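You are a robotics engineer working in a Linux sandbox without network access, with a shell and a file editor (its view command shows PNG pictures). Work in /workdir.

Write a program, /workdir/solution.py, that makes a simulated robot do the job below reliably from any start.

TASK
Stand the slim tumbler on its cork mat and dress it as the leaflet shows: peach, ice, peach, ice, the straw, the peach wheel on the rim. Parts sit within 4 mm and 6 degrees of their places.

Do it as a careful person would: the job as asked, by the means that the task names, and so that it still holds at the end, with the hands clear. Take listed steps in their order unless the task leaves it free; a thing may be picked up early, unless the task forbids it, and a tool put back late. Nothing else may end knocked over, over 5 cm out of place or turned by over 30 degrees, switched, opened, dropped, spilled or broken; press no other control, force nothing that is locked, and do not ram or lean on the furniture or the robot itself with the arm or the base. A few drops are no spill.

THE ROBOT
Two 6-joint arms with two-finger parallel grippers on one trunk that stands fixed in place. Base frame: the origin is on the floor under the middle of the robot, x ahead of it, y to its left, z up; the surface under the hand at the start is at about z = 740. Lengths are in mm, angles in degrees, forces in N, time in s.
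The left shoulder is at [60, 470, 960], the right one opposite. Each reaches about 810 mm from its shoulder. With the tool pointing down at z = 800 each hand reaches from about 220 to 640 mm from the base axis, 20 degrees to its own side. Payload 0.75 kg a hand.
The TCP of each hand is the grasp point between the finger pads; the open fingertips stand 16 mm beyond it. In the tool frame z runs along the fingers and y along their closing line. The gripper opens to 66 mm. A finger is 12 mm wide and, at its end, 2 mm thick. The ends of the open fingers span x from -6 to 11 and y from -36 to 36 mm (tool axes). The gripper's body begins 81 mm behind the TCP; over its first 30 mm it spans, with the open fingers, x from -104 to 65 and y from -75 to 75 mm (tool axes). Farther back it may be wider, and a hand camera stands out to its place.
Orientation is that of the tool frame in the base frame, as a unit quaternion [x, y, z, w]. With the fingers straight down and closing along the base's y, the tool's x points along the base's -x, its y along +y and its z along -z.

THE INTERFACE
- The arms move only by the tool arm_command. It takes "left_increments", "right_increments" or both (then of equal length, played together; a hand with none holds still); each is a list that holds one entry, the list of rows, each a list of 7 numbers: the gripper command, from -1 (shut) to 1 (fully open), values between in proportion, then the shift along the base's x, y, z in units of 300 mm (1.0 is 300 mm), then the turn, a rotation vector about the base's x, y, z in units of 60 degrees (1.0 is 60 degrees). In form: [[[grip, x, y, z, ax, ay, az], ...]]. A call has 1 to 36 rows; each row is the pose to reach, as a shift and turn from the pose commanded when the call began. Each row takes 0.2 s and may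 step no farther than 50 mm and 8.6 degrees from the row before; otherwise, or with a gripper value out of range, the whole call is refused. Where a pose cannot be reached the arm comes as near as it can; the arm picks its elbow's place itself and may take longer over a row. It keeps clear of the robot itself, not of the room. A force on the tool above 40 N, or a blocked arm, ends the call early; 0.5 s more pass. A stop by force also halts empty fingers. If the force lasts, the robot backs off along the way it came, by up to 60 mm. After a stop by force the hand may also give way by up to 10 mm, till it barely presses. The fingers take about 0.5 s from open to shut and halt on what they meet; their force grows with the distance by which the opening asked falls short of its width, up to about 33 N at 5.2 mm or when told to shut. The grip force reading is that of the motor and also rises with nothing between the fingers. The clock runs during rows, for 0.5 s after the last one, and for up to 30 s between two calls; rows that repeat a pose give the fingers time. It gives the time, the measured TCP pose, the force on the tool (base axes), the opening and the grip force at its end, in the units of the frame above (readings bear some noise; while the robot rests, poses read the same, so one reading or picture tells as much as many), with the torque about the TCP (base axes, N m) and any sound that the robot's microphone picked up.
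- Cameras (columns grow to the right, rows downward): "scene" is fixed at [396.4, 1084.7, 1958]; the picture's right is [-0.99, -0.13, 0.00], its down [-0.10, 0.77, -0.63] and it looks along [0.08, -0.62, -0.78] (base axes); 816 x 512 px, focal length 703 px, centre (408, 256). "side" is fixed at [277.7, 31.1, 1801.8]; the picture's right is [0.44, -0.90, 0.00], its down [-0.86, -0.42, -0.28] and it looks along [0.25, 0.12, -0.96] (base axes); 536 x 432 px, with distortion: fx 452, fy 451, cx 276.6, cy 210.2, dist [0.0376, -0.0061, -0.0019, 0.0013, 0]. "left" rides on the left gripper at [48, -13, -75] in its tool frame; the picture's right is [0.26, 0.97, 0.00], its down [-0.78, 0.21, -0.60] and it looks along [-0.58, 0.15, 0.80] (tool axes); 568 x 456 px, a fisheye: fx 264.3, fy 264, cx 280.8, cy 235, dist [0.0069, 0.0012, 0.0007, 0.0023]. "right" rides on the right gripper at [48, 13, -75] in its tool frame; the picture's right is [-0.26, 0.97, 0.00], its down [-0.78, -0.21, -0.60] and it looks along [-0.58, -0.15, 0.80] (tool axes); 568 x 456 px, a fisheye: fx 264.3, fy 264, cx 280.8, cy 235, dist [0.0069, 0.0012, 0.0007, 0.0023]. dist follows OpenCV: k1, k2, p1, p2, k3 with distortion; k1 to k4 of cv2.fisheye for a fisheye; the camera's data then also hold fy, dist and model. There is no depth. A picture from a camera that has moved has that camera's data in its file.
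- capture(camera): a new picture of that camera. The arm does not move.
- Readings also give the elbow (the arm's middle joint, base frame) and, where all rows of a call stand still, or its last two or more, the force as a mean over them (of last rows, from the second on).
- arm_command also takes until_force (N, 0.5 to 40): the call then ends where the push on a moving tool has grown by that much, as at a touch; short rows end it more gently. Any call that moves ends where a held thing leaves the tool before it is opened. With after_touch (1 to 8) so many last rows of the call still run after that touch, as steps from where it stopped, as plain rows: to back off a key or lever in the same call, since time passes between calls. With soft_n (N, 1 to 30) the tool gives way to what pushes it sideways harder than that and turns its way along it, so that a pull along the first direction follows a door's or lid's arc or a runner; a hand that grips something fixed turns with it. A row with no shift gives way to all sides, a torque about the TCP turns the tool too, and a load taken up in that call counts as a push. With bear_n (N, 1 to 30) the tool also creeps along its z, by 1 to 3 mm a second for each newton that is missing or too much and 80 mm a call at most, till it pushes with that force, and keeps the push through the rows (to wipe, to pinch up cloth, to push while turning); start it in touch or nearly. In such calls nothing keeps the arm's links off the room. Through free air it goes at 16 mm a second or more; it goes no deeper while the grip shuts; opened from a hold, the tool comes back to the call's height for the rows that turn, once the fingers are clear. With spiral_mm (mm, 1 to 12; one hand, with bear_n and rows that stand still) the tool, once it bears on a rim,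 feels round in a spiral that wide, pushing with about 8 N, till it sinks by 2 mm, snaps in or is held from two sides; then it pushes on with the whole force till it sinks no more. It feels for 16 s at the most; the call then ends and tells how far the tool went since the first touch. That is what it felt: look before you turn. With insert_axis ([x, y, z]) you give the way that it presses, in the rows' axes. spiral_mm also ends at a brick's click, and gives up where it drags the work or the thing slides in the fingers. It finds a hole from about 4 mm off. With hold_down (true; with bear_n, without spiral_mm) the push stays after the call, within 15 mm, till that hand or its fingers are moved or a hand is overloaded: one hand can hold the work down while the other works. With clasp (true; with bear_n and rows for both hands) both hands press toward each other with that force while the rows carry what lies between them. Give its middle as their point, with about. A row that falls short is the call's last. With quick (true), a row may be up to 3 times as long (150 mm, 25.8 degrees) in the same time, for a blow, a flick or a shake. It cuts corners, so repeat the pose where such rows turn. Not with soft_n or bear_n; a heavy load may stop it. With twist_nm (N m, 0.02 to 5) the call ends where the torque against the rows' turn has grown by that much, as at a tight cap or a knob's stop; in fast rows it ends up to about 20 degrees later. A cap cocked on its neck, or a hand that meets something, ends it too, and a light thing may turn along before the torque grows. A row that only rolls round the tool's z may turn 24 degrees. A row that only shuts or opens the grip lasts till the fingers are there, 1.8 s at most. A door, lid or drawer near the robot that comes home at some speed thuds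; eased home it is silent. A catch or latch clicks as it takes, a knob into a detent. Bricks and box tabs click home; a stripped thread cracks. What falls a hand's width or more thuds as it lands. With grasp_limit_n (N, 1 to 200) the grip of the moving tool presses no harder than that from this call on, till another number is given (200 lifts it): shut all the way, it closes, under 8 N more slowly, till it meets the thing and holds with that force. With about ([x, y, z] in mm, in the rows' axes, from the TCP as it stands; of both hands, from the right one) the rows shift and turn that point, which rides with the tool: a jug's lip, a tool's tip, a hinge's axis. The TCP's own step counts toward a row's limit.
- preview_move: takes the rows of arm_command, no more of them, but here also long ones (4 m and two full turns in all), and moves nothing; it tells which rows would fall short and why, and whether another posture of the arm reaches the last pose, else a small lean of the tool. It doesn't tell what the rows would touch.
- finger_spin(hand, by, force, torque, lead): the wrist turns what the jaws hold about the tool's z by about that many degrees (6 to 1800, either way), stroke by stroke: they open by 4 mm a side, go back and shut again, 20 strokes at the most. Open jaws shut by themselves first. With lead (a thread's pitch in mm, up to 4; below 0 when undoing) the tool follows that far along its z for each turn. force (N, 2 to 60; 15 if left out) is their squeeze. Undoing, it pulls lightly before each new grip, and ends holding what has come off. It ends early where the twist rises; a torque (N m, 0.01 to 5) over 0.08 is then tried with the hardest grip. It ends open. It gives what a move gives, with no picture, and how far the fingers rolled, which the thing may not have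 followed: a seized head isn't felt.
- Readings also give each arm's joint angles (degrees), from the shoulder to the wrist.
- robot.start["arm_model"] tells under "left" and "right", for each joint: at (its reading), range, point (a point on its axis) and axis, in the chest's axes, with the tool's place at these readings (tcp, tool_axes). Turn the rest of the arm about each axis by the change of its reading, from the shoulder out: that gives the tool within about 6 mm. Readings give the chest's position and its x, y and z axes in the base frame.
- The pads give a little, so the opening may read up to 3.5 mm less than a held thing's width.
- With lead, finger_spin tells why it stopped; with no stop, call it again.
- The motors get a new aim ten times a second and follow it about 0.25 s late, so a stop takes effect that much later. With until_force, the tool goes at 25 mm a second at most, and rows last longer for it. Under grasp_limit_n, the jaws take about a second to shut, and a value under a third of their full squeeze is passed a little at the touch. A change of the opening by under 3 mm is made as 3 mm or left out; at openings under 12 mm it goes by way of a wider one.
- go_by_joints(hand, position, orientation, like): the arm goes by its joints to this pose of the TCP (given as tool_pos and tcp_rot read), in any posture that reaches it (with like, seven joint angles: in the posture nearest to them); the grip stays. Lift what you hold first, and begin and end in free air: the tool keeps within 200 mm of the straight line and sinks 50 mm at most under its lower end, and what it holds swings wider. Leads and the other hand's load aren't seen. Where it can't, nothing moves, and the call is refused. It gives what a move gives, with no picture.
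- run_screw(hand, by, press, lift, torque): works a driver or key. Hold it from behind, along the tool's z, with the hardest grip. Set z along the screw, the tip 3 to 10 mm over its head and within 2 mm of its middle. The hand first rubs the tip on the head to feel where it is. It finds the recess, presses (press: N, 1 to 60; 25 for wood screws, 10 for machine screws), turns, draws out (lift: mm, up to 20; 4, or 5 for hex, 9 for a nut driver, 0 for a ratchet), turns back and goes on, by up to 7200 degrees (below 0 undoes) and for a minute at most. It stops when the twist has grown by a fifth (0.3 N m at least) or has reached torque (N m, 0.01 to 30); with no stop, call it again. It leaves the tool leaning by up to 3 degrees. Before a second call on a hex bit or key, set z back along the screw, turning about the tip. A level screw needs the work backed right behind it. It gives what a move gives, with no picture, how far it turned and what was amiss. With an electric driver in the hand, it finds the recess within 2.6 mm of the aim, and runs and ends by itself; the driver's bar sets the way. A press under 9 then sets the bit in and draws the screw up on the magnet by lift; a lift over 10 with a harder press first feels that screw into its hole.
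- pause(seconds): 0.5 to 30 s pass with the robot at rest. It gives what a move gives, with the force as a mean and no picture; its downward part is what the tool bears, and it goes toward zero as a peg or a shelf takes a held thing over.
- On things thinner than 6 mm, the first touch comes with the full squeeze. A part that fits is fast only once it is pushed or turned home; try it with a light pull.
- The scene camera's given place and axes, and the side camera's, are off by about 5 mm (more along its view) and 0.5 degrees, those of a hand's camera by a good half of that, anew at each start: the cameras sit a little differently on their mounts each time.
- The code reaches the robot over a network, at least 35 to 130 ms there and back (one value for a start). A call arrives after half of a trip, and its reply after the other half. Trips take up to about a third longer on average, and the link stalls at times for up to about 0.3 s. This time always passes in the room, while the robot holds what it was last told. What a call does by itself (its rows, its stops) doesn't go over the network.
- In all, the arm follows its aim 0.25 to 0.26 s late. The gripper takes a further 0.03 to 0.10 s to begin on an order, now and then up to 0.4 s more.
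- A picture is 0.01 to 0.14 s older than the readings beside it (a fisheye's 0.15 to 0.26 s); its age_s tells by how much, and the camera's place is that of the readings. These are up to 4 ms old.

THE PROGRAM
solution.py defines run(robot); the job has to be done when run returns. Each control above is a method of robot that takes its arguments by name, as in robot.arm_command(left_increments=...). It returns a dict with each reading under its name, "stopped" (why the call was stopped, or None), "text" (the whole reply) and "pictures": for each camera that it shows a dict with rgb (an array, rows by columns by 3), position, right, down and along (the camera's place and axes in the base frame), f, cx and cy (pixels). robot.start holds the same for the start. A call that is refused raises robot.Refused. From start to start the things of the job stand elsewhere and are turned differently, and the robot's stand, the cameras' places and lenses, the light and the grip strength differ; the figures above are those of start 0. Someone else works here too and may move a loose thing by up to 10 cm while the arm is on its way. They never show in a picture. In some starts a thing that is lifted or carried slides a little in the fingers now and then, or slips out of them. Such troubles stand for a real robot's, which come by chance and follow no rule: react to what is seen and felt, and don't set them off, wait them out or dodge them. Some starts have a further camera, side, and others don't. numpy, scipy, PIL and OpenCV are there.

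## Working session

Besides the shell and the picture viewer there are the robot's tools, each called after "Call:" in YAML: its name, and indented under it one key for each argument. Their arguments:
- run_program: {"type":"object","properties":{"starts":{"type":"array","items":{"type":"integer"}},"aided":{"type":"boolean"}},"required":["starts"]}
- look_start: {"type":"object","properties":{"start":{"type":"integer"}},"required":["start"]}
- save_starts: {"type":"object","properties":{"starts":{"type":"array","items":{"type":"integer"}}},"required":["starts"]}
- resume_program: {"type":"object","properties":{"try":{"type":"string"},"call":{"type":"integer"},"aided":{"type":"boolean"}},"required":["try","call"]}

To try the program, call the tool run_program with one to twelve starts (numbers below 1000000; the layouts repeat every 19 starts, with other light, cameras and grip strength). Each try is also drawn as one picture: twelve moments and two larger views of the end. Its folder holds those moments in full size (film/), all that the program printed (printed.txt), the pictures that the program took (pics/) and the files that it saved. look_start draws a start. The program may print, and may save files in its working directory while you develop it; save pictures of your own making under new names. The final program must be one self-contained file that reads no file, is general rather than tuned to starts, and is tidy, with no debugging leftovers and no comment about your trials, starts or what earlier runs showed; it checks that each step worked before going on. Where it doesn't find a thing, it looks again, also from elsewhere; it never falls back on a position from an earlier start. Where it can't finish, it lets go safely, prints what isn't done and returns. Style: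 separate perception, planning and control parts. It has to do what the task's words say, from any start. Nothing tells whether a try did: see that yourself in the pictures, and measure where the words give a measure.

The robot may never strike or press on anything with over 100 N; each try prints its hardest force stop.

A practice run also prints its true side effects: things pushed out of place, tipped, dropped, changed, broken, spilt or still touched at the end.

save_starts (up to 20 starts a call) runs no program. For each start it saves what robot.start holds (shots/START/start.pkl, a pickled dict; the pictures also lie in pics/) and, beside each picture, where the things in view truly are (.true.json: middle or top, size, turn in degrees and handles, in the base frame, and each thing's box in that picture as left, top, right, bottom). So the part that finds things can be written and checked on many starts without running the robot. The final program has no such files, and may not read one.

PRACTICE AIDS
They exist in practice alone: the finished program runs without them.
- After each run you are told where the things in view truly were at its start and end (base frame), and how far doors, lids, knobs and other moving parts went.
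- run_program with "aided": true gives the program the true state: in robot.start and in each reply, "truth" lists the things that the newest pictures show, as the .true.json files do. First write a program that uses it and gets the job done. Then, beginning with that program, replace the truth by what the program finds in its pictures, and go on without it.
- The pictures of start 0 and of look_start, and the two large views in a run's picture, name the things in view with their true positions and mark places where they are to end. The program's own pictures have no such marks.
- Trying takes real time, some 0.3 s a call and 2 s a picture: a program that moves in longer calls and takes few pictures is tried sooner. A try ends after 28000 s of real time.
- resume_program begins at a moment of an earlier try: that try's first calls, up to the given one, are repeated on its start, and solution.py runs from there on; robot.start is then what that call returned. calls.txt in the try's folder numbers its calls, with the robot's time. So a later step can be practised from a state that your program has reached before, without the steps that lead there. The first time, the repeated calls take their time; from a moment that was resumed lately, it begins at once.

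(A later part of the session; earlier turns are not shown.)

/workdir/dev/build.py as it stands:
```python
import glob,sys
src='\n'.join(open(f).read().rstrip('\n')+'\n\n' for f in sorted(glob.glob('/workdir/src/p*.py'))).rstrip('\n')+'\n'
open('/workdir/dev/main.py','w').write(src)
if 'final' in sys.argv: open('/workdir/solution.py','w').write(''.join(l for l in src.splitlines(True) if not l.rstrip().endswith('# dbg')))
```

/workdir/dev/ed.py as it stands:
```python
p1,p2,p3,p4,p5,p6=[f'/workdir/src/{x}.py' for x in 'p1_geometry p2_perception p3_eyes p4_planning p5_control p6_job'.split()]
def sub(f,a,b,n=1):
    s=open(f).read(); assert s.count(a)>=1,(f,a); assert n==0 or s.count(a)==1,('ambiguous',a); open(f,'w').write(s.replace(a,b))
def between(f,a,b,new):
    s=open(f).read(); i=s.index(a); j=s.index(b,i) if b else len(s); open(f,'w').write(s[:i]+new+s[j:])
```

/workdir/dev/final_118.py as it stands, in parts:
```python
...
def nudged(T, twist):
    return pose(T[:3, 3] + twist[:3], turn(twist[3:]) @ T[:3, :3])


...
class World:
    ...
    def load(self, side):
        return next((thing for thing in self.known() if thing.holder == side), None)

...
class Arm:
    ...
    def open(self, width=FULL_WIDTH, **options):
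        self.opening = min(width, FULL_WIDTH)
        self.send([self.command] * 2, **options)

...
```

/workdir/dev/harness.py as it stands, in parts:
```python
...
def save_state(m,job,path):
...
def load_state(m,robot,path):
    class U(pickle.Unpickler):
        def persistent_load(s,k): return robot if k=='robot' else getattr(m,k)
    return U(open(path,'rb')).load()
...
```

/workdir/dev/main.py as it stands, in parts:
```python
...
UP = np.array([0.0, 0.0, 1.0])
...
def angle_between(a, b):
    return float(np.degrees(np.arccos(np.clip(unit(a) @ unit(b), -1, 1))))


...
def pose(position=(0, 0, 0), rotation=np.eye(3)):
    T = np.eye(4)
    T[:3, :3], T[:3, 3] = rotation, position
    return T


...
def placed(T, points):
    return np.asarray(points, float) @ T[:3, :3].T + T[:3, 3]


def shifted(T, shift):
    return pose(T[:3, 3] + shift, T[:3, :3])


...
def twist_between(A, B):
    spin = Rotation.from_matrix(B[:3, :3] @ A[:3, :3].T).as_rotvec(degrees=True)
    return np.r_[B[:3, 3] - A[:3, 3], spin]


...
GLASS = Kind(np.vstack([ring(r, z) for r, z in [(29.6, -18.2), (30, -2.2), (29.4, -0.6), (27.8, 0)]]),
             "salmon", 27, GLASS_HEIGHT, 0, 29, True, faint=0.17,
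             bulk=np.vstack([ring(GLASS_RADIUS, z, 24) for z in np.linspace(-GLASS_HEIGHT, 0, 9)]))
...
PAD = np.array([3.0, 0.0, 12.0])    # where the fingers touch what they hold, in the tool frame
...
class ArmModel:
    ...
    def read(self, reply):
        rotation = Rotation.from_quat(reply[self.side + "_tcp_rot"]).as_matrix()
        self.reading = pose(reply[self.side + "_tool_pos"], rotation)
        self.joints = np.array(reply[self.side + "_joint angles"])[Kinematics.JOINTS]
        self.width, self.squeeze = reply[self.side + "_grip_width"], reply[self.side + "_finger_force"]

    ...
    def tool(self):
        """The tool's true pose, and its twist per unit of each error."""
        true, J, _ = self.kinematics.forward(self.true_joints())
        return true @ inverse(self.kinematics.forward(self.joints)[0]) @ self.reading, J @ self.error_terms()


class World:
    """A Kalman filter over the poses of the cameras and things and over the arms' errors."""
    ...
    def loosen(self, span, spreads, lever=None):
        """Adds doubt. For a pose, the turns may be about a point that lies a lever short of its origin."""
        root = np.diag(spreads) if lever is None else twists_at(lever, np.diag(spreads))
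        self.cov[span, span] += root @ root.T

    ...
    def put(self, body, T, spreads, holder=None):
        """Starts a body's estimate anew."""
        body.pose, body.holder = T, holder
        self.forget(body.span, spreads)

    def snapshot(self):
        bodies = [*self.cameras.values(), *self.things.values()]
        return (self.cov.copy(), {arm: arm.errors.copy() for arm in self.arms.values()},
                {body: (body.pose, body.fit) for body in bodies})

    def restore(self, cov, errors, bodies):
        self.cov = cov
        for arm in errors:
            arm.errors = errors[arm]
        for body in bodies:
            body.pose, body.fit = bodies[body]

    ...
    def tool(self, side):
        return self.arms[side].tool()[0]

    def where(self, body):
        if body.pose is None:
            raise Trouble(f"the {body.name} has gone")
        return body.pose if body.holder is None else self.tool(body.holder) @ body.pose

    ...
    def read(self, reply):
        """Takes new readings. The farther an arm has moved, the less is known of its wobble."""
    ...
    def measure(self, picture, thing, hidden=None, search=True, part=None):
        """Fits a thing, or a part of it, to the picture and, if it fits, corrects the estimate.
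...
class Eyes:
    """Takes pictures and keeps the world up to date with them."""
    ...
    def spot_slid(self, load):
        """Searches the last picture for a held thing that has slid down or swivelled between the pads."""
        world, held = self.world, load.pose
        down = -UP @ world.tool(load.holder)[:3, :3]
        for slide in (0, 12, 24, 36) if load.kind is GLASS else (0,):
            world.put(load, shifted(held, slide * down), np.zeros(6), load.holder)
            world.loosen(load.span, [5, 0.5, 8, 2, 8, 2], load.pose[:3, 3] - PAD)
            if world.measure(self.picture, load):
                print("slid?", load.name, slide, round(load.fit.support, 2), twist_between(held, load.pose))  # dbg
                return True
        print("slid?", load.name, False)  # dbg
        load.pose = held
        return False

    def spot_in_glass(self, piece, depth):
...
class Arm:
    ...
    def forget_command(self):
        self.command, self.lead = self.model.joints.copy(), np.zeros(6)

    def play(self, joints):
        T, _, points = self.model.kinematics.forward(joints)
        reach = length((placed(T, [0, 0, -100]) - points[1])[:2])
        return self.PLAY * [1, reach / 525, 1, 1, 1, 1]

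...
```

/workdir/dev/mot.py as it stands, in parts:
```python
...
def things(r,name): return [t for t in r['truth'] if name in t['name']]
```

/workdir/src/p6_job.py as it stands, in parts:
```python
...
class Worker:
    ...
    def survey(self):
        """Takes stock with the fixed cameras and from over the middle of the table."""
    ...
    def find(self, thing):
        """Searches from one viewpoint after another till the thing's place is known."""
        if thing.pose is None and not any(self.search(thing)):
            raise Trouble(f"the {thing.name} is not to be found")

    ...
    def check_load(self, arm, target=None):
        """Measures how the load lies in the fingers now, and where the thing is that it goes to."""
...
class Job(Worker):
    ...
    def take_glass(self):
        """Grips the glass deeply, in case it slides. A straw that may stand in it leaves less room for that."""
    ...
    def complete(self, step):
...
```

```bash
cd /workdir && grep -H "slid? glass" runs/*/dbg.txt | cut -c1-150 | tail -30; cat dev/replay.py; cat runs/118_start120/pics/021_left.json | cut -c1-900
```

```text
runs/022_start4/dbg.txt:[19] slid? glass True
runs/022_start4/dbg.txt:[21] slid? glass True
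runs/058_start18/dbg.txt:[29] slid? glass False
runs/058_start18/dbg.txt:[31] slid? glass False
runs/058_start18/dbg.txt:[38] slid? glass False
runs/058_start18/dbg.txt:[44] slid? glass False
runs/059_start18/dbg.txt:[26] slid? glass False
runs/059_start18/dbg.txt:[28] slid? glass False
runs/059_start18/dbg.txt:[31] slid? glass False
runs/059_start18/dbg.txt:[33] slid? glass False
runs/068_start1/dbg.txt:[56] slid? glass True
runs/070_start7/dbg.txt:[21] slid? glass True
runs/070_start7/dbg.txt:[23] slid? glass True
runs/077_start7/dbg.txt:[102] slid? glass True
runs/080_start7/dbg.txt:[154] slid? glass True
runs/083_start61/dbg.txt:[21] slid? glass True
runs/085_start75/dbg.txt:[25] slid? glass False
runs/094_start16/dbg.txt:[16] slid? glass 0 0.94 [12.7  0.3 22.6 -0.5 -0.9  0.3]
runs/094_start3/dbg.txt:[19] slid? glass 0 0.98 [11.3 -1.  28.2 -2.3  3.7  0.8]
runs/098_start93/dbg.txt:[22] slid? glass 0 1.0 [11.4  0.  18.8 -0.2 -0.2  0.9]
runs/104_start99/dbg.txt:[30] slid? glass False
runs/104_start99/dbg.txt:[32] slid? glass False
runs/104_start99/dbg.txt:[34] slid? glass False
"""replay.py RUN [cur] : replays a run; import and use play(run) for snapshots"""
import sys; sys.path.insert(0,'/workdir/dev')
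import importlib.util, pickle, copy, glob, numpy as np, traceback
class End(BaseException): pass
class Robot:
    class Refused(Exception): pass
    def __init__(s,start,log): s.start,s.log,s.k=start,log,0; s.truth=start.get('truth')
    def __getattr__(s,name):
        def call(**kw):
            if s.k>=len(s.log): raise End
            n,k0,rep=s.log[s.k]
            while name=='capture' and n!='capture':
                if not isinstance(rep,tuple): s.world.read(rep); s.last=rep
                s.k+=1
                if s.k>=len(s.log): raise End
                n,k0,rep=s.log[s.k]
            if name!='capture' and n=='capture': return dict(s.last,stopped=None)
            if k0.get('camera')!=kw.get('camera'): print('DIVERGED at',s.k,n,name); raise End
            if name!='capture': s.last=rep
            s.k+=1
            if isinstance(rep,tuple): raise s.Refused(rep[1])
            if name=='capture': s.truth=rep.get('truth')
            return rep
        return call
def folder(run):
    a=str(run).split('/'); return glob.glob(f'/workdir/runs/{int(a[0]):03d}_'+(f'start{a[1]}' if len(a)>1 else '*'))[0]
def load(run,cur=False):
    d=folder(run)
    if cur: import main as m
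    else:
        sp=importlib.util.spec_from_file_location('main',d+'/main_used.py'); m=importlib.util.module_from_spec(sp); sys.modules['main']=m; sp.loader.exec_module(m)
    return m,pickle.load(open(d+'/log.pkl','rb'))
def play(run,cur=False,quiet=True,hook=None):
    """returns list of dict(k,pic,before,after,seen,truth) for each observe"""
    m,(st,log)=load(run,cur); r=Robot(st,log); S=[]
    m.print=(lambda *a,**k:None) if quiet else (lambda *a,**k:print(f'[{r.k}]',*a,**k))
    orig=m.World.observe
    def cp(w): return copy.deepcopy(w,{id(t.kind):t.kind for t in w.things.values()})
    def obs(w,pic,things,*a,**kw):
        b=cp(w); seen=orig(w,pic,things,*a,**kw); p=copy.copy(pic); p.channels={}
        S.append(dict(k=r.k,pic=p,before=b,after=cp(w),seen={t.name:v for t,v in seen.items()},truth=r.truth))
        return seen
    m.World.observe=obs; init=m.World.__init__
    def ini(w,*a): init(w,*a); r.world=w
    m.World.__init__=ini
    if hook: hook(m,r)
    try:
        import os,harness
        ns={}; src=open(folder(run)+'/solution.py').read(); ls=harness.load_state
        def ls2(*a): j=ls(*a); r.world=j.world; r.last=st; return j
        if 'def entry(' in src:
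            exec(src,ns); harness.load_state=ls2; ns['print']=m.print
            try: ns['entry'](r)
            finally: harness.load_state=ls
        elif '.stage(' in src:
            hr,ss=harness.run,harness.save_state; harness.run=lambda robot,entry:entry(robot); harness.save_state=lambda *a:None; r.log_=r.log
            try: exec(src,ns); ns['run'](r)
            finally: harness.run,harness.save_state=hr,ss
        elif os.path.exists(folder(run)+'/resume.txt'):
            path,first,last=eval(open(folder(run)+'/resume.txt').read()); job=harness.load_state(m,r,path); r.world=job.world; r.last=st
            steps=job.steps; job.steps=lambda:steps()[first:last]; job.run()
        else: m.run(r)
    except End: pass
    except Exception as e: print('EXC',repr(e)); quiet or traceback.print_exc()
    m.World.observe=orig; m.World.__init__=init; del m.print
    return m,S,log
{"position": [492.8, 323.8, 953.9], "right": [0.2332, 0.9712, -0.0494], "down": [0.5755, -0.0969, 0.8121], "along": [0.7839, -0.2178, -0.5814], "f": 264.3, "cx": 280.8, "cy": 235.0, "fy": 264.0, "dist": [0.0069, 0.0012, 0.0007, 0.0023], "model": "fisheye", "age_s": 0.237}
```

```bash
cd /workdir && cat > dev/x_g120.py <<'E'
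import harness, numpy as np
def save(r):
    import main as m
    job=m.Job(r); job.survey(); job.find(job.mat); job.take_glass(); job.check_load(job.left)
    harness.save_state(m,job,'/workdir/dev/g120.pkl')
def spy(m,r):
    look=m.Eyes.look; foot=m.World.measure_foot
    def show(tag,W):
        g=W.things['glass']
        if g.pose is None: return
        tr=[l[2] for l in r.log if l[0]=='capture'][-1].get('truth',[])
        tr={t['name']:t for t in tr}.get('slim sugared tumbler'); T=W.where(g); tool=W.tool('left')
        m.print(tag,g.holder,'mid',m.placed(T,-80*m.UP),'axis',T[:2,2]*57.3,'sd',np.sqrt(np.diag(W.cov)[g.span]),'lean',round(m.angle_between(tool[:3,2],-m.UP)),'true',tr and (tr['centre'],tr.get('tilt')),'vis %.2f sup %.2f con %.2f'%(g.fit.visible,g.fit.support,g.fit.contrast))
    def lk(e,camera,picture=None):
        seen=look(e,camera,picture)
        if camera=='left': show(f"  look {seen[e.world.things['glass']]}",e.world)
        return seen
    def ft(W,p):
        v=foot(W,p); show(f'  foot {v}',W); return v
    m.Eyes.look=lk; m.World.measure_foot=ft
def go(r):
    import main as m
    job=harness.load_state(m,r,'/workdir/dev/g120.pkl'); W=job.world; W.read(r.start)
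    for a in job.arms.values(): a.forget_command()
    spy(m,r); m.Job.TRIES=3
    job.complete(job.stand_glass)
E
cat > solution.py <<'E'
import sys; sys.path.insert(0,'/workdir/dev')
import harness, x_g120
def run(robot): harness.run(robot,x_g120.save)
E
sed -n 685,727p src/p6_job.py
```

```text
    def inspect(self):
        """Puts right what has come out of place since its step was done, and tells what stays so."""
        for _ in range(3):
            self.find_glass()
            if self.wheel.holder is None and self.straw_lean() > 4.5:
                self.right_straw()
            if self.wheel_is_placed():
                break
            self.add_wheel()
        if angle_between(self.where(self.straw)[:3, 2], UP) > 6:
            print("Not done: the straw does not stand upright.")
        print("glass offset", self.place(self.glass) - self.seat())  # dbg
        if self.glass_offset() > 4:
            print("Not done: the glass is not in the middle of its mat.")

    def complete(self, step):
        self.doubts.clear()
        for self.attempt in range(self.TRIES):
            try:
                step()
                return True
            except Trouble as trouble:
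                print(f"Trying again, as {trouble}.")
                self.recover()
        return False

    def steps(self):
        pieces = [(name, partial(self.add_piece, self.things[name])) for name in self.PIECES]
        return [("the survey", self.survey), ("the glass on its mat", self.stand_glass), *pieces,
                ("the straw", self.add_straw), ("the wheel", self.add_wheel), ("the last look", self.inspect)]

    def run(self):
        steps = self.steps()
        for index, (title, step) in enumerate(steps):
            if not self.complete(step):
                print("Not done:", ", ".join(title for title, _ in steps[index:]))
                break
        self.withdraw()
        self.eyes.look("scene")  # dbg


def run(robot):
    Job(robot).run()
```

Call:
run_program:
  starts: [120]
  aided: true

```text
start 120: the program ran to its end; ended at 25 s after 17 calls; force stops 0; side effects: pg glass is still touched; picture: runs/125_start120/film.png
truly, at the start (base frame, mm): rimmed cork mat middle [566.0, 216.0, 745.0], turned -112.0 degrees; slim sugared tumbler middle [550.0, 397.0, 820.0], turned -82.0 degrees; peach piece middle [458.0, 159.0, 764.0], turned -124.0 degrees; ice block middle [575.0, 610.0, 760.0], turned -63.0 degrees; peach piece middle [461.0, 92.0, 764.0], turned -144.0 degrees; ice block middle [594.0, 554.0, 760.0], turned -77.0 degrees; peach wheel middle [401.0, 68.0, 786.0], turned -136.0 degrees; striped straw middle [375.0, -69.0, 841.0], turned -136.0 degrees; wooden straw stand middle [375.0, -67.0, 765.0], turned -136.0 degrees; garnish board middle [437.0, 103.0, 761.0], turned -136.0 degrees; steel ice pan middle [586.0, 584.0, 746.0], turned -71.0 degrees
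truly, at the end (base frame, mm): rimmed cork mat middle [566.0, 216.0, 745.0], turned -112.0 degrees; slim sugared tumbler middle [548.0, 399.0, 840.0], turned -81.0 degrees; peach piece middle [458.0, 159.0, 764.0], turned -124.0 degrees; ice block middle [575.0, 610.0, 760.0], turned -63.0 degrees; peach piece middle [461.0, 92.0, 764.0], turned -144.0 degrees; ice block middle [594.0, 554.0, 760.0], turned -77.0 degrees; peach wheel middle [401.0, 68.0, 786.0], turned -136.0 degrees; striped straw middle [375.0, -69.0, 841.0], turned -136.0 degrees; steel ice pan middle [586.0, 584.0, 746.0], turned -71.0 degrees; peach cube middle [349.0, -548.0, 753.0], turned -105.0 degrees; garnish board middle [437.0, 103.0, 761.0], turned -136.0 degrees; cocktail cherry middle [396.0, -561.0, 753.0], turned -78.0 degrees; square fruit dish middle [366.0, -579.0, 746.0], turned -105.0 degrees; wooden straw stand middle [375.0, -67.0, 765.0], turned -136.0 degrees; peach cube middle [384.0, -609.0, 753.0], turned -87.0 degrees; leaflet middle [867.0, 157.0, 873.0], turned -105.0 degrees
calls 17 pics 6 cpu 4
```

```bash
cd /workdir && sed -i 's/x_g120.save/x_g120.go/' solution.py
```

```text
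(no output)
```

Call:
resume_program:
  try: "118_start120"
  call: 16
  aided: true

```text
start 120: the program ran to its end; ended at 82 s after 56 calls; force stops 0; side effects: none; picture: runs/126_start120/film.png
truly, at the start (base frame, mm): rimmed cork mat middle [566.0, 216.0, 745.0], turned -112.0 degrees; slim sugared tumbler middle [550.0, 397.0, 820.0], turned -82.0 degrees; peach piece middle [458.0, 159.0, 764.0], turned -124.0 degrees; ice block middle [575.0, 610.0, 760.0], turned -63.0 degrees; peach piece middle [461.0, 92.0, 764.0], turned -144.0 degrees; ice block middle [594.0, 554.0, 760.0], turned -77.0 degrees; peach wheel middle [401.0, 68.0, 786.0], turned -136.0 degrees; striped straw middle [375.0, -69.0, 841.0], turned -136.0 degrees; wooden straw stand middle [375.0, -67.0, 765.0], turned -136.0 degrees; garnish board middle [437.0, 103.0, 761.0], turned -136.0 degrees; steel ice pan middle [586.0, 584.0, 746.0], turned -71.0 degrees
truly, at the end (base frame, mm): rimmed cork mat middle [566.0, 216.0, 745.0], turned -112.0 degrees; slim sugared tumbler middle [566.0, 215.0, 825.0], turned -99.0 degrees; peach piece middle [458.0, 159.0, 764.0], turned -124.0 degrees; ice block middle [575.0, 610.0, 760.0], turned -63.0 degrees; peach piece middle [461.0, 92.0, 764.0], turned -144.0 degrees; ice block middle [594.0, 554.0, 760.0], turned -77.0 degrees; peach wheel middle [401.0, 68.0, 786.0], turned -136.0 degrees; striped straw middle [375.0, -69.0, 841.0], turned -136.0 degrees; garnish board middle [437.0, 103.0, 761.0], turned -136.0 degrees; leaflet middle [867.0, 157.0, 873.0], turned -105.0 degrees; peach cube middle [349.0, -548.0, 753.0], turned -105.0 degrees; cocktail cherry middle [396.0, -561.0, 753.0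], turned -78.0 degrees; square fruit dish middle [366.0, -579.0, 746.0], turned -105.0 degrees; wooden straw stand middle [375.0, -67.0, 765.0], turned -136.0 degrees; peach cube middle [384.0, -609.0, 753.0], turned -87.0 degrees; steel ice pan middle [586.0, 584.0, 746.0], turned -71.0 degrees
[1] slid? glass 0 1.0 [11.4 -1.4 26.5 -3.6  2.4  0.4]
[21] Trying again, as the glass is not in the middle of its mat.
calls 56 pics 17 cpu 2
```

```bash
cd /workdir && cut -c1-200 runs/126_start120/dbg.txt
```

```text
[1]   look False left mid [563.4 303.2 851.1] axis [-0.2 -0.2] sd [0.8 0.3 0.9 0.4 0.8 0.9] lean 19 true ([559.0, 314.0, 822.0], 5) vis 0.62 sup 0.04 con 0.01
[1] slid? glass 0 1.0 [11.4 -1.4 26.5 -3.6  2.4  0.4]
[2]   look True left mid [560.3 309.6 822.3] axis [ 0.5 -4.7] sd [0.4 0.2 0.8 0.5 0.3 1. ] lean 19 true ([559.0, 314.0, 822.0], 5) vis 0.77 sup 1.00 con 0.80
[4]   look True left mid [565.  208.1 834. ] axis [ 1.1 -0.7] sd [0.4 0.2 0.8 0.4 0.4 0.9] lean 21 true ([564.0, 212.0, 834.0], 1) vis 0.77 sup 1.00 con 0.77
[4]   foot True left mid [565.4 208.1 834. ] axis [ 0.8 -0.7] sd [0.4 0.2 0.8 0.4 0.3 0.9] lean 21 true ([564.0, 212.0, 834.0], 1) vis 0.58 sup 0.74 con 0.57
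[8]   look True left mid [567.6 211.1 839.1] axis [ 0.3 -0.2] sd [0.3 0.2 0.8 0.4 0.4 0.8] lean 22 true ([566.0, 215.0, 839.0], 0) vis 0.77 sup 1.00 con 0.76
[8]   foot True left mid [567.8 211.1 839. ] axis [ 0.1 -0.1] sd [0.3 0.2 0.8 0.4 0.3 0.8] lean 22 true ([566.0, 215.0, 839.0], 0) vis 0.58 sup 0.78 con 0.61
[11]   look True left mid [567.8 211.2 833.2] axis [ 0.2 -0.1] sd [0.3 0.2 0.8 0.4 0.4 0.8] lean 22 true ([566.0, 215.0, 833.0], 0) vis 0.77 sup 1.00 con 0.77
[11]   foot True left mid [568.  211.1 833.2] axis [ 0.  -0.1] sd [0.3 0.2 0.8 0.3 0.3 0.8] lean 22 true ([566.0, 215.0, 833.0], 0) vis 0.59 sup 0.76 con 0.62
[19]   look True None mid [569.7 211.3 825.5] axis [ 0.1 -0. ] sd [1.4 1.6 0.7 0.1 0.1 0. ] lean 23 true ([568.0, 216.0, 825.0], 0) vis 0.97 sup 1.00 con 0.81
[19]   foot True None mid [569.6 211.3 825.2] axis [0. 0.] sd [1.4 1.6 0.7 0.1 0.1 0. ] lean 22 true ([568.0, 216.0, 825.0], 0) vis 0.57 sup 0.82 con 0.58
[21]   look True None mid [569.7 211.4 825.2] axis [0. 0.] sd [1.4 1.6 0.7 0.1 0.1 0. ] lean 23 true ([568.0, 216.0, 825.0], 0) vis 1.00 sup 1.00 con 0.85
[21]   foot True None mid [569.6 211.4 825.1] axis [-0.   0.1] sd [1.4 1.6 0.7 0.1 0.1 0. ] lean 23 true ([568.0, 216.0, 825.0], 0) vis 0.58 sup 0.75 con 0.60
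[21] glass offset [ 2.3 -0.3  0.1]
[21] Trying again, as the glass is not in the middle of its mat.
[23]   look True None mid [569.6 211.4 825.1] axis [-0.   0.1] sd [1.4 1.6 0.7 0.1 0.1 0. ] lean 20 true ([568.0, 216.0, 825.0], 0) vis 1.00 sup 1.00 con 0.85
[25]   look True None mid [569.6 211.4 825.1] axis [0. 0.] sd [1.4 1.6 0.7 0.1 0.1 0. ] lean 20 true ([568.0, 216.0, 825.0], 0) vis 1.00 sup 1.00 con 0.85
[28]   look True None mid [569.5 211.4 825.2] axis [0. 0.] sd [1.4 1.6 0.6 0.1 0.1 0. ] lean 20 true ([568.0, 216.0, 825.0], 0) vis 1.00 sup 1.00 con 0.80
[34]   look True None mid [569.4 211.5 824.9] axis [0. 0.] sd [1.4 1.6 0.6 0.1 0.1 0. ] lean 20 true ([568.0, 216.0, 825.0], 0) vis 0.79 sup 1.00 con 0.66
[36] took glass off [-0.9  0.1  0. ] width 57.7
[38]   look True left mid [567.9 211.7 844.1] axis [ 0.2 -0. ] sd [0.4 0.2 0.6 0.4 0.4 0.9] lean 19 true ([566.0, 216.0, 844.0], 1) vis 0.62 sup 0.98 con 0.68
[40]   look True left mid [568.2 211.6 847. ] axis [ 0.1 -0. ] sd [0.4 0.2 0.6 0.3 0.4 0.8] lean 19 true ([566.0, 216.0, 847.0], 1) vis 0.62 sup 1.00 con 0.67
[40]   foot True left mid [567.9 211.7 847. ] axis [ 0.3 -0. ] sd [0.4 0.2 0.6 0.3 0.3 0.8] lean 19 true ([566.0, 216.0, 847.0], 1) vis 0.52 sup 0.84 con 0.59
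[43]   look True left mid [568.7 211.2 839.4] axis [ 0.2 -0.3] sd [0.4 0.2 0.6 0.3 0.4 0.8] lean 19 true ([567.0, 215.0, 839.0], 1) vis 0.62 sup 0.98 con 0.69
[43]   foot True left mid [568.7 211.2 839.3] axis [ 0.2 -0.3] sd [0.4 0.2 0.6 0.3 0.3 0.8] lean 19 true ([567.0, 215.0, 839.0], 1) vis 0.56 sup 0.78 con 0.62
[45]   look True left mid [568.1 211.3 834.4] axis [-0.1 -0.1] sd [0.4 0.2 0.6 0.3 0.4 0.8] lean 19 true ([566.0, 215.0, 834.0], 0) vis 0.62 sup 1.00 con 0.69
[45]   foot True left mid [568.1 211.2 834.4] axis [-0.  -0.1] sd [0.4 0.2 0.6 0.3 0.3 0.7] lean 19 true ([566.0, 215.0, 834.0], 0) vis 0.59 sup 0.74 con 0.62
[54]   look True None mid [568.9 210.9 824.5] axis [-0.1  0. ] sd [1.2 1.2 0.6 0.1 0.1 0. ] lean 20 true ([566.0, 215.0, 825.0], 0) vis 0.86 sup 0.99 con 0.68
[54]   foot True None mid [568.9 210.9 824.5] axis [-0.1  0. ] sd [1.2 1.2 0.6 0.1 0.1 0. ] lean 20 true ([566.0, 215.0, 825.0], 0) vis 0.59 sup 0.81 con 0.62
[56]   look True None mid [568.8 211.  824.6] axis [-0.1  0. ] sd [1.2 1.2 0.6 0.1 0.1 0. ] lean 20 true ([566.0, 215.0, 825.0], 0) vis 1.00 sup 1.00 con 0.81
[56]   foot True None mid [568.7 211.  824.6] axis [-0.1  0. ] sd [1.2 1.2 0.6 0.1 0.1 0. ] lean 20 true ([566.0, 215.0, 825.0], 0) vis 0.57 sup 0.75 con 0.60
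[56] glass offset [ 1.3 -0.7 -0.5]
```

```bash
cd /workdir && cp dev/final_118.py solution.py && cat > dev/o_g120.py <<'E'
import sys; sys.path.insert(0,'/workdir/dev')
import pickle, json, cv2, numpy as np, harness, main as m
st,log=pickle.load(open('/workdir/runs/126_start120/log.pkl','rb'))
def data(n):
    d=json.load(open(f'/workdir/runs/118_start120/pics/{n}_left.json')); d['rgb']=cv2.imread(f'/workdir/runs/118_start120/pics/{n}_left.png')[...,::-1].copy(); return d
class R:
    def __init__(s,names): s.names=list(names)
    def capture(s,camera): return {'pictures':{camera:data(s.names.pop(0))}}
def show(tag,W):
    g=W.things['glass']; T=W.where(g)
    print(tag,'mid',m.placed(T,-80*m.UP),'axis',T[:2,2]*57.3,'sd',np.sqrt(np.diag(W.cov)[g.span]),'vis %.2f sup %.2f con %.2f'%(g.fit.visible,g.fit.support,g.fit.contrast))
if __name__=='__main__':
  for seed in range(8):
    job=harness.load_state(m,R(['021','022']),'/workdir/dev/g120.pkl'); W=job.world; W.read(st)
    rng=np.random.default_rng(seed); g=job.glass
    if seed: g.pose=m.nudged(g.pose,rng.normal(size=6)*[.5,.3,.5,.4,.5,20])
    job.check_load(job.left); show(seed,W)
E
python dev/o_g120.py
```

```text
slid? glass 0 1.0 [11.5 -1.5 26.1 -3.5  2.7  0.6]
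0 mid [560.1 309.9 822.4] axis [ 0.6 -4.7] sd [0.4 0.2 0.8 0.5 0.3 1.1] vis 0.77 sup 1.00 con 0.78
slid? glass 0 1.0 [10.9 -1.2 27.  -0.6  2.6  0.5]
1 mid [560.6 310.  822.1] axis [ 0.5 -5. ] sd [0.4 0.2 0.8 0.5 0.3 1.1] vis 0.78 sup 1.00 con 0.77
slid? glass 12 1.0 [10.4 -0.1 28.9  3.1  3.3 -2.6]
2 mid [561.4 310.1 821.6] axis [ 0.3 -5.1] sd [0.4 0.2 0.8 0.5 0.3 1.1] vis 0.78 sup 1.00 con 0.68
slid? glass 12 1.0 [10.5 -0.9 25.7 -4.1  2.9  2.6]
3 mid [560.1 309.7 822.4] axis [ 0.5 -4.7] sd [0.4 0.2 0.8 0.5 0.3 1.1] vis 0.77 sup 1.00 con 0.78
slid? glass 0 1.0 [11.8 -1.5 25.2 -3.8  3.5  0.6]
4 mid [560.  309.8 822.4] axis [ 0.6 -4.6] sd [0.4 0.2 0.8 0.5 0.3 1.1] vis 0.77 sup 1.00 con 0.78
slid? glass 0 1.0 [11.9 -1.1 26.3 -2.6  2.1  1.6]
5 mid [560.1 309.8 822.4] axis [ 0.6 -4.7] sd [0.4 0.2 0.8 0.5 0.3 1.1] vis 0.77 sup 1.00 con 0.78
slid? glass 0 0.61 [11.2 -3.1 26.3 -3.5 -0.9  0.6]
6 mid [570.1 316.3 825.6] axis [-7.6 -9.9] sd [0.5 0.4 1.  0.8 1.  1.5] vis 0.77 sup 0.85 con 0.59
slid? glass 24 1.0 [11.5 -1.7 26.4 -8.8  3.8  3.8]
7 mid [560.4 309.6 822.3] axis [ 0.5 -4.7] sd [0.3 0.2 0.8 0.5 0.3 1.1] vis 0.77 sup 1.00 con 0.77
```

```bash
cd /workdir && python - <<'E'
import sys; sys.path.insert(0,'dev')
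from ed import *
sub(p3,'''        world, held = self.world, load.pose
        down = -UP @ world.tool(load.holder)[:3, :3]
        for slide in (0, 12, 24, 36) if load.kind is GLASS else (0,):
            world.put(load, shifted(held, slide * down), np.zeros(6), load.holder)
            world.loosen(load.span, [5, 0.5, 8, 2, 8, 2], load.pose[:3, 3] - PAD)
            if world.measure(self.picture, load):
                print("slid?", load.name, slide, round(load.fit.support, 2), twist_between(held, load.pose))  # dbg
                return True
        print("slid?", load.name, False)  # dbg
        load.pose = held
        return False
''','''        def fit_from(T):
            world.put(load, T, np.zeros(6), load.holder)
            world.loosen(load.span, [5, 0.5, 8, 2, 8, 2], T[:3, 3] - PAD)
            return world.measure(self.picture, load)

        def trial(T):
            before = world.snapshot()
            found = fit_from(T) and fit_from(load.pose)
            result = load.fit.support + load.fit.contrast if found else 0.0, load.pose
            world.restore(*before)
            return result

        world, held = self.world, load.pose
        down = -UP @ world.tool(load.holder)[:3, :3]
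        slides = (0, 12, 24, 36) if load.kind is GLASS else (0,)
        score, T = max((trial(shifted(held, slide * down)) for slide in slides), key=lambda result: result[0])
        print("slid?", load.name, round(score, 2), twist_between(held, T))  # dbg
        return bool(fit_from(T if score else held))
''')
E
python dev/build.py && python dev/o_g120.py; ls runs/*/log.pkl | awk -F/ '{print $2}' | tail -70 | tr '\n' ' '
```

```text
slid? glass 1.78 [11.2 -1.4 26.7 -4.1  2.7  0.1]
0 mid [560.5 309.9 822.2] axis [ 0.5 -4.9] sd [0.4 0.2 0.8 0.5 0.3 1.1] vis 0.78 sup 1.00 con 0.77
slid? glass 1.77 [11.  -1.2 27.  -0.3  2.6  0.8]
1 mid [560.6 309.9 822.1] axis [ 0.5 -4.9] sd [0.4 0.2 0.8 0.5 0.3 1.1] vis 0.77 sup 1.00 con 0.77
slid? glass 1.77 [11.  -0.5 27.7  3.7  3.4 -2.6]
2 mid [560.6 310.  822.1] axis [ 0.5 -4.9] sd [0.4 0.2 0.8 0.5 0.3 1.1] vis 0.78 sup 1.00 con 0.77
slid? glass 1.78 [10.1 -0.4 26.9 -4.7  2.9  2.1]
3 mid [560.7 309.8 822.1] axis [ 0.4 -4.9] sd [0.4 0.2 0.8 0.5 0.3 1.1] vis 0.77 sup 1.00 con 0.78
slid? glass 1.78 [11.6 -1.4 25.8 -4.4  3.5  0.1]
4 mid [560.5 309.9 822.2] axis [ 0.4 -4.9] sd [0.4 0.2 0.8 0.5 0.3 1.1] vis 0.78 sup 1.00 con 0.77
slid? glass 1.78 [11.5 -0.8 27.2 -2.9  2.2  1.9]
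5 mid [560.5 309.9 822.1] axis [ 0.5 -4.9] sd [0.4 0.2 0.8 0.5 0.3 1.1] vis 0.77 sup 1.00 con 0.77
slid? glass 1.76 [10.5 -1.4 28.6  4.   4.3 -1.9]
6 mid [560.6 309.9 822.1] axis [ 0.5 -4.9] sd [0.4 0.2 0.8 0.5 0.3 1.1] vis 0.77 sup 1.00 con 0.76
slid? glass 1.78 [11.2 -1.5 26.9 -9.   3.8  4.1]
7 mid [560.7 309.6 822.1] axis [ 0.4 -4.9] sd [0.4 0.2 0.8 0.5 0.3 1.1] vis 0.78 sup 1.00 con 0.77
073_start57 074_start57 075_start57 076_start0 077_start3 077_start7 078_start1 078_start10 078_start12 078_start2 078_start4 078_start7 079_start10 079_start12 079_start4 079_start7 080_start3 080_start7 082_start61 083_start61 083_start9 085_start75 086_start75 087_start18 088_start18 089_start18 090_start18 091_start18 092_start1 092_start12 092_start14 092_start27 092_start4 092_start6 093_start6 094_start13 094_start16 094_start17 094_start2 094_start27 094_start3 094_start5 094_start9 095_start10 095_start11 095_start15 095_start7 095_start8 098_start82 098_start92 098_start93 099_start93 100_start93 104_start94 104_start99 109_start18 109_start4 110_start0 110_start18 111_start94 112_start0 112_start18 112_start4 112_start7 114_start108 115_start108 117_start108 119_start120 125_start120 126_start120 
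```

```bash
cd /workdir && cat > dev/footstat.py <<'E'
import sys; sys.path.insert(0,'/workdir/dev')
import glob, numpy as np, replay
from multiprocessing import Pool
def one(run):
    out=[]
    def hook(m,r):
        foot=m.World.measure_foot; look=m.Eyes.look
        def ft(W,p):
            v=foot(W,p); g=W.things['glass']
            out.append(f"F{'h' if g.holder else 'f'}:{str(v)[0]}{g.fit.visible:.1f}/{g.fit.support:.2f}"); return v
        def lk(e,c,p=None):
            s=look(e,c,p); g=e.world.things['glass']
            if g.holder and (s[g] is not True or g.fit.support<0.85): out.append(f"L:{str(s[g])[0]}{g.fit.support:.2f}")
            return s
        def stop(*a): raise replay.End
        m.World.measure_foot=ft; m.Eyes.look=lk; m.Job.add_piece=stop
    try: replay.play(run,hook=hook)
    except BaseException as e: out.append(repr(e))
    return run,out
runs=[d.split('/')[-2] for d in sorted(glob.glob('/workdir/runs/*/log.pkl')) if int(d.split('/')[-2][:3]) in (77,78,79,80,83,85,92,94,95,98,104)]
with Pool(6,maxtasksperchild=1) as p:
    for run,out in p.imap(one,[r.replace('_start','/') for r in runs]): print(run,' '.join(out[:14]),flush=True)
E
nproc; timeout 550 python dev/footstat.py 2>&1 | cut -c1-200
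```

```text
2
077/3 Fh:T0.6/0.68 Fh:T0.6/0.63 Fh:T0.6/0.64 Ff:T0.6/0.65 Ff:T0.6/0.76
077/7 Fh:T0.5/0.87 Fh:T0.6/0.77 Fh:T0.6/0.76 Ff:T0.6/0.74 Ff:T0.6/0.62
078/1 Fh:T0.6/0.67 Fh:T0.6/0.62 Fh:T0.6/0.61 Ff:T0.6/0.59 Ff:T0.6/0.66 Fh:T0.5/0.67 Fh:T0.6/0.65 Fh:T0.6/0.60 Ff:T0.6/0.59 Ff:T0.6/0.60
078/10 Fh:T0.5/0.67 Fh:T0.6/0.65 Fh:T0.6/0.62 Ff:T0.6/0.61 Ff:T0.6/0.69 Fh:T0.5/0.69 Fh:T0.6/0.69 Fh:T0.6/0.66 Ff:T0.6/0.61 Ff:T0.6/0.59
078/12 Fh:T0.5/0.76 Fh:T0.5/0.80 Fh:T0.6/0.76 Ff:T0.6/0.73 Ff:N0.3/0.45 Fh:T0.5/0.69 Fh:T0.5/0.70 Fh:T0.6/0.65 Ff:T0.6/0.62 Ff:T0.6/0.68
078/2 Fh:T0.5/0.75 Fh:T0.6/0.71 Fh:T0.6/0.70 Ff:T0.6/0.67 Ff:T0.6/0.54
078/4 Fh:T0.5/1.00 Fh:T0.5/0.98 Fh:T0.6/0.95 Ff:T0.6/0.87 Ff:T0.4/0.57 Fh:T0.5/0.75 Fh:T0.6/0.74 Fh:T0.6/0.66 Ff:T0.6/0.70 Ff:T0.6/0.56
078/7 Fh:T0.5/0.90 Fh:T0.6/0.86 Fh:T0.6/0.78 Ff:T0.6/0.78 Ff:T0.6/0.67 Fh:T0.5/0.92 Fh:T0.6/0.88 Fh:T0.6/0.85 Ff:T0.6/0.80 Ff:T0.6/0.60
079/10 Fh:T0.5/0.70 Fh:T0.6/0.64 Fh:T0.6/0.61 Ff:T0.6/0.63 Ff:T0.6/0.64
079/12 L:T0.82 Fh:T0.5/0.74 Fh:T0.5/0.78 Fh:T0.6/0.73 Ff:T0.6/0.63 Ff:N0.3/0.43 Fh:T0.5/0.69 Fh:T0.6/0.65 Fh:T0.6/0.64 Ff:T0.6/0.60 Ff:T0.6/0.68
079/4 Fh:T0.5/1.00 Fh:T0.6/0.96 Fh:T0.6/0.95 Ff:T0.6/0.71 Ff:N0.3/0.55
079/7 Fh:T0.5/0.96 Fh:T0.6/0.84 Fh:T0.6/0.83 Ff:T0.6/0.75 Ff:T0.6/0.63
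080/3 Fh:T0.5/0.67 Fh:T0.6/0.65 Fh:T0.6/0.64 Ff:T0.6/0.65 Ff:T0.6/0.79
080/7 Fh:T0.5/0.94 Fh:T0.6/0.80 Fh:T0.6/0.76 Ff:T0.6/0.70 Ff:T0.6/0.67
083/61 L:F0.04 Fh:T0.5/1.00 Fh:T0.5/1.00 Fh:T0.6/0.96 Ff:T0.5/0.76 Ff:N0.3/0.61
083/9 Fh:T0.5/0.67 Fh:T0.6/0.69 Fh:T0.6/0.62 Ff:T0.6/0.58 Ff:T0.6/0.53
085/75 L:F0.13 Fh:N0.3/0.38 L:T0.52 Fh:N0.5/0.22 L:N0.00 Fh:T0.5/0.72 Fh:T0.6/0.65 Fh:T0.6/0.65 Ff:T0.6/0.59 Ff:T0.6/0.59
092/1 Fh:T0.5/0.67 Fh:T0.6/0.64 Fh:T0.6/0.60 Ff:T0.6/0.54 Ff:T0.6/0.62 Fh:T0.5/0.67 Fh:T0.6/0.62 Fh:T0.6/0.62 Ff:T0.6/0.54 Ff:T0.6/0.62
092/12 Fh:T0.5/0.75 Fh:T0.5/0.76 Fh:T0.6/0.76 Ff:T0.6/0.64 Ff:N0.3/0.47 Fh:T0.5/0.68 Fh:T0.6/0.70 Fh:T0.6/0.65 Ff:T0.6/0.59 Ff:T0.6/0.68
092/14 Fh:T0.5/0.92 Fh:T0.6/0.85 Fh:T0.6/0.89 Ff:T0.6/0.91 Ff:T0.6/0.89
092/27 L:T0.82 Fh:T0.6/0.61 L:T0.77 Fh:T0.6/0.64 L:T0.71 Fh:T0.6/0.60 Ff:T0.6/0.56 Ff:T0.6/0.54
092/4 Fh:T0.5/0.98 Fh:T0.5/1.00 Fh:T0.6/0.95 Ff:T0.6/0.72 Ff:T0.4/0.58 Fh:T0.5/0.75 Fh:T0.6/0.72 Fh:T0.6/0.67 Ff:T0.6/0.63 Ff:T0.6/0.55
092/6 Fh:T0.5/0.77 Fh:T0.6/0.77 Fh:T0.6/0.76 Ff:T0.6/0.81 Ff:T0.6/0.85
094/13 Fh:T0.5/0.98 Fh:T0.5/0.94 Fh:T0.6/0.88 Ff:T0.6/0.87 Ff:T0.6/0.90 Fh:T0.5/1.00 Fh:T0.6/0.93 Fh:T0.6/0.91 Ff:T0.6/0.89 Ff:T0.6/0.88 Fh:T0.5/1.00 Fh:T0.5/0.94 Fh:T0.6/0.88 Ff:T0.6/0.87
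094/16 L:F0.00 Fh:T0.5/0.62 Fh:T0.6/0.57 Fh:T0.6/0.57 Ff:T0.6/0.58 Ff:T0.5/0.62
094/17 Fh:T0.5/0.98 Fh:T0.5/0.96 Fh:T0.6/0.91 Ff:T0.6/0.87 Ff:T0.6/0.85
094/2 Fh:T0.5/0.75 Fh:T0.6/0.73 Fh:T0.6/0.71 Ff:T0.6/0.63 Ff:T0.6/0.51 Fh:T0.5/0.78 Fh:T0.6/0.75 Fh:T0.6/0.71 Ff:T0.6/0.65 Ff:T0.6/0.54 Fh:T0.5/0.80 Fh:T0.6/0.73 Fh:T0.6/0.74 Ff:T0.6/0.65
094/27 L:T0.78 Fh:T0.6/0.62 L:T0.65 Fh:T0.6/0.64 L:T0.77 Fh:T0.6/0.60 Ff:T0.6/0.60 Ff:T0.6/0.59
094/3 L:F0.06 L:F0.03 Fh:T0.6/0.67 Fh:T0.6/0.64 Fh:T0.6/0.60 Ff:T0.6/0.65 Ff:T0.6/0.77
094/5 Fh:T0.6/0.98 Fh:T0.6/0.94 Fh:T0.6/0.93 Ff:T0.6/0.87 Ff:T0.6/0.92
094/9 Fh:T0.6/0.66 Fh:T0.5/0.73 Fh:T0.6/0.65 Ff:T0.6/0.57 Ff:N0.6/0.46
095/10 Fh:T0.5/0.69 Fh:T0.6/0.69 Fh:T0.6/0.61 Ff:T0.6/0.62 Ff:T0.6/0.59
095/11 Fh:T0.5/0.98 Fh:T0.5/0.96 Fh:T0.6/0.93 Ff:T0.6/0.75 Ff:T0.6/0.57
095/15 Fh:T0.5/0.62 Fh:T0.6/0.59 Fh:T0.6/0.57 Ff:N0.6/0.45 Ff:T0.6/0.67
095/7 Fh:T0.5/0.90 Fh:T0.6/0.82 Fh:T0.6/0.81 Ff:T0.6/0.72 Ff:T0.6/0.62 Fh:T0.5/0.96 Fh:T0.6/0.86 Fh:T0.6/0.88 Ff:T0.6/0.75 Ff:T0.6/0.62
095/8 Fh:T0.5/0.71 Fh:T0.6/0.72 Fh:T0.6/0.67 Ff:T0.6/0.60 Ff:T0.6/0.54
098/82 Fh:T0.5/0.67 Fh:T0.6/0.65 Fh:T0.6/0.65 Ff:T0.6/0.62 Ff:T0.6/0.72
098/92 Fh:T0.5/0.94 Fh:T0.6/0.93 Fh:T0.6/0.88 Ff:T0.6/0.75 Ff:T0.6/0.66 Fh:T0.5/0.98 Fh:T0.6/0.93 Fh:T0.6/0.86 Ff:T0.6/0.87 Ff:T0.6/0.64 Fh:T0.5/0.98 Fh:T0.6/0.93 Fh:T0.6/0.88 Ff:T0.6/0.85
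098/93 L:F0.00 Fh:T0.6/0.68 Fh:T0.6/0.68 Fh:T0.6/0.69 Ff:T0.6/0.75 Ff:T0.6/0.91
104/94 L:T0.81 Fh:T0.5/0.96 L:T0.79 Fh:T0.5/0.93 L:T0.81 Fh:T0.6/0.93 Ff:T0.5/0.67 Ff:N0.2/0.44
104/99 L:F0.49 L:F0.10 L:F0.27 Fh:T0.5/0.98 L:N0.31 Fh:T0.5/0.90 L:N0.42 Fh:T0.5/0.89 Ff:T0.4/0.78 Ff:N0.2/0.64
```

```bash
cd /workdir && cat > dev/footstat2.py <<'E'
import sys; sys.path.insert(0,'/workdir/dev')
import glob, numpy as np, replay
from multiprocessing import Pool
def one(a):
    run,cur,full=a; out=[]
    def hook(m,r):
        foot=m.World.measure_foot; done=[]
        def ft(W,p):
            g=W.things['glass']
            if g.holder and not done and not full:
                done.append(1)
                for tw in ([0,-10,0],[0,-6,0],[0,-3,0],[0,3,0],[0,6,0],[0,10,0],[4,0,0],[-8,0,0]):
                    s=W.snapshot(); g.pose=m.nudged(g.pose,np.r_[0,0,0,tw]); v=foot(W,p); out.append(f"{tw[:2]}{str(v)[0]}{g.fit.support:.2f}"); W.restore(*s)
            v=foot(W,p)
            if g.holder: out.append(f"|{r.k}:{str(v)[0]}{g.fit.support:.2f} {W.where(g)[:2,2]*57}")
            return v
        def stop(*a): raise replay.End
        m.World.measure_foot=ft
        if not full: m.Job.add_piece=stop
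    try: replay.play(run,cur=cur,hook=hook)
    except BaseException as e: out.append(repr(e))
    return run,out
with Pool(2,maxtasksperchild=1) as p:
    for run,out in p.imap(one,[('104/99',True,False),('98/82',True,False),('98/93',True,False),('94/3',True,False),('94/16',True,False),('77/7',False,True),('80/7',False,True),('68/1',False,True)]): print(run,' '.join(out[:14]),flush=True)
E
timeout 550 python dev/footstat2.py 2>&1 | cut -c1-330
```

```text
104/99 [0, -10]T0.98 [0, -6]T0.98 [0, -3]T0.98 [0, 3]T0.98 [0, 6]N1.00 [0, 10]N0.40 [4, 0]T1.00 [-8, 0]N1.00 |34:T0.98 [-0.8  0.4] |39:T0.88 [ 0.2 -0.1] |44:T0.89 [0.2 0. ]
98/82 [0, -10]F0.31 [0, -6]F0.03 [0, -3]F0.20 [0, 3]F0.20 [0, 6]F0.00 [0, 10]N0.00 [4, 0]F0.15 [-8, 0]F0.08 |26:T0.67 [0.2 0. ] |31:T0.65 [-0.3  0.2] |35:T0.65 [-0.2  0.1]
98/93 [0, -10]F0.25 [0, -6]F0.41 [0, -3]F0.27 [0, 3]T0.55 [0, 6]F0.00 [0, 10]N0.00 [4, 0]F0.09 [-8, 0]F0.06 |27:T0.68 [-0.1  0. ] |30:T0.67 [ 0.  -0.2] |34:T0.67 [0.2 0.1]
94/3 [0, -10]F0.24 [0, -6]F0.37 [0, -3]F0.06 [0, 3]T0.70 [0, 6]F0.00 [0, 10]N0.00 [4, 0]F0.08 [-8, 0]F0.06 |42:T0.66 [ 1.1 -0.6] |47:T0.64 [0.1 0. ] |53:T0.60 [-0.1  0.1]
94/16 [0, -10]F0.37 [0, -6]F0.44 [0, -3]F0.33 [0, 3]T0.63 [0, 6]F0.06 [0, 10]N0.00 [4, 0]F0.21 [-8, 0]F0.03 |21:T0.62 [0.3 0.5] |26:T0.58 [0.1 0.1] |34:T0.58 [-0.  -0.1]
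77/7 |53:T0.87 [-0.2  0.2] |57:T0.77 [-0.1  0. ] |64:T0.76 [-0.2  0.2] |159:T0.71 [ 0.4 -0.3] |162:T0.75 [ 0.1 -0.3] |168:T0.75 [-0.2 -0.1]
80/7 |53:T0.94 [-0.9  0.5] |57:T0.80 [ 0.  -0.1] |60:T0.76 [-0.1  0. ] |154:T0.79 [ 0.1 -0.3] |158:T0.81 [-0. -0.] |161:T0.76 [0.  0.2]
68/1 |20:T0.61 [ 0.4 -0.1] |22:T0.60 [0.2 0.1] |26:T0.61 [-0.1  0.1] |58:T0.57 [0.1 0.1] |61:T0.57 [ 0.1 -0.2] |64:T0.55 [-0.2  0. ]
```

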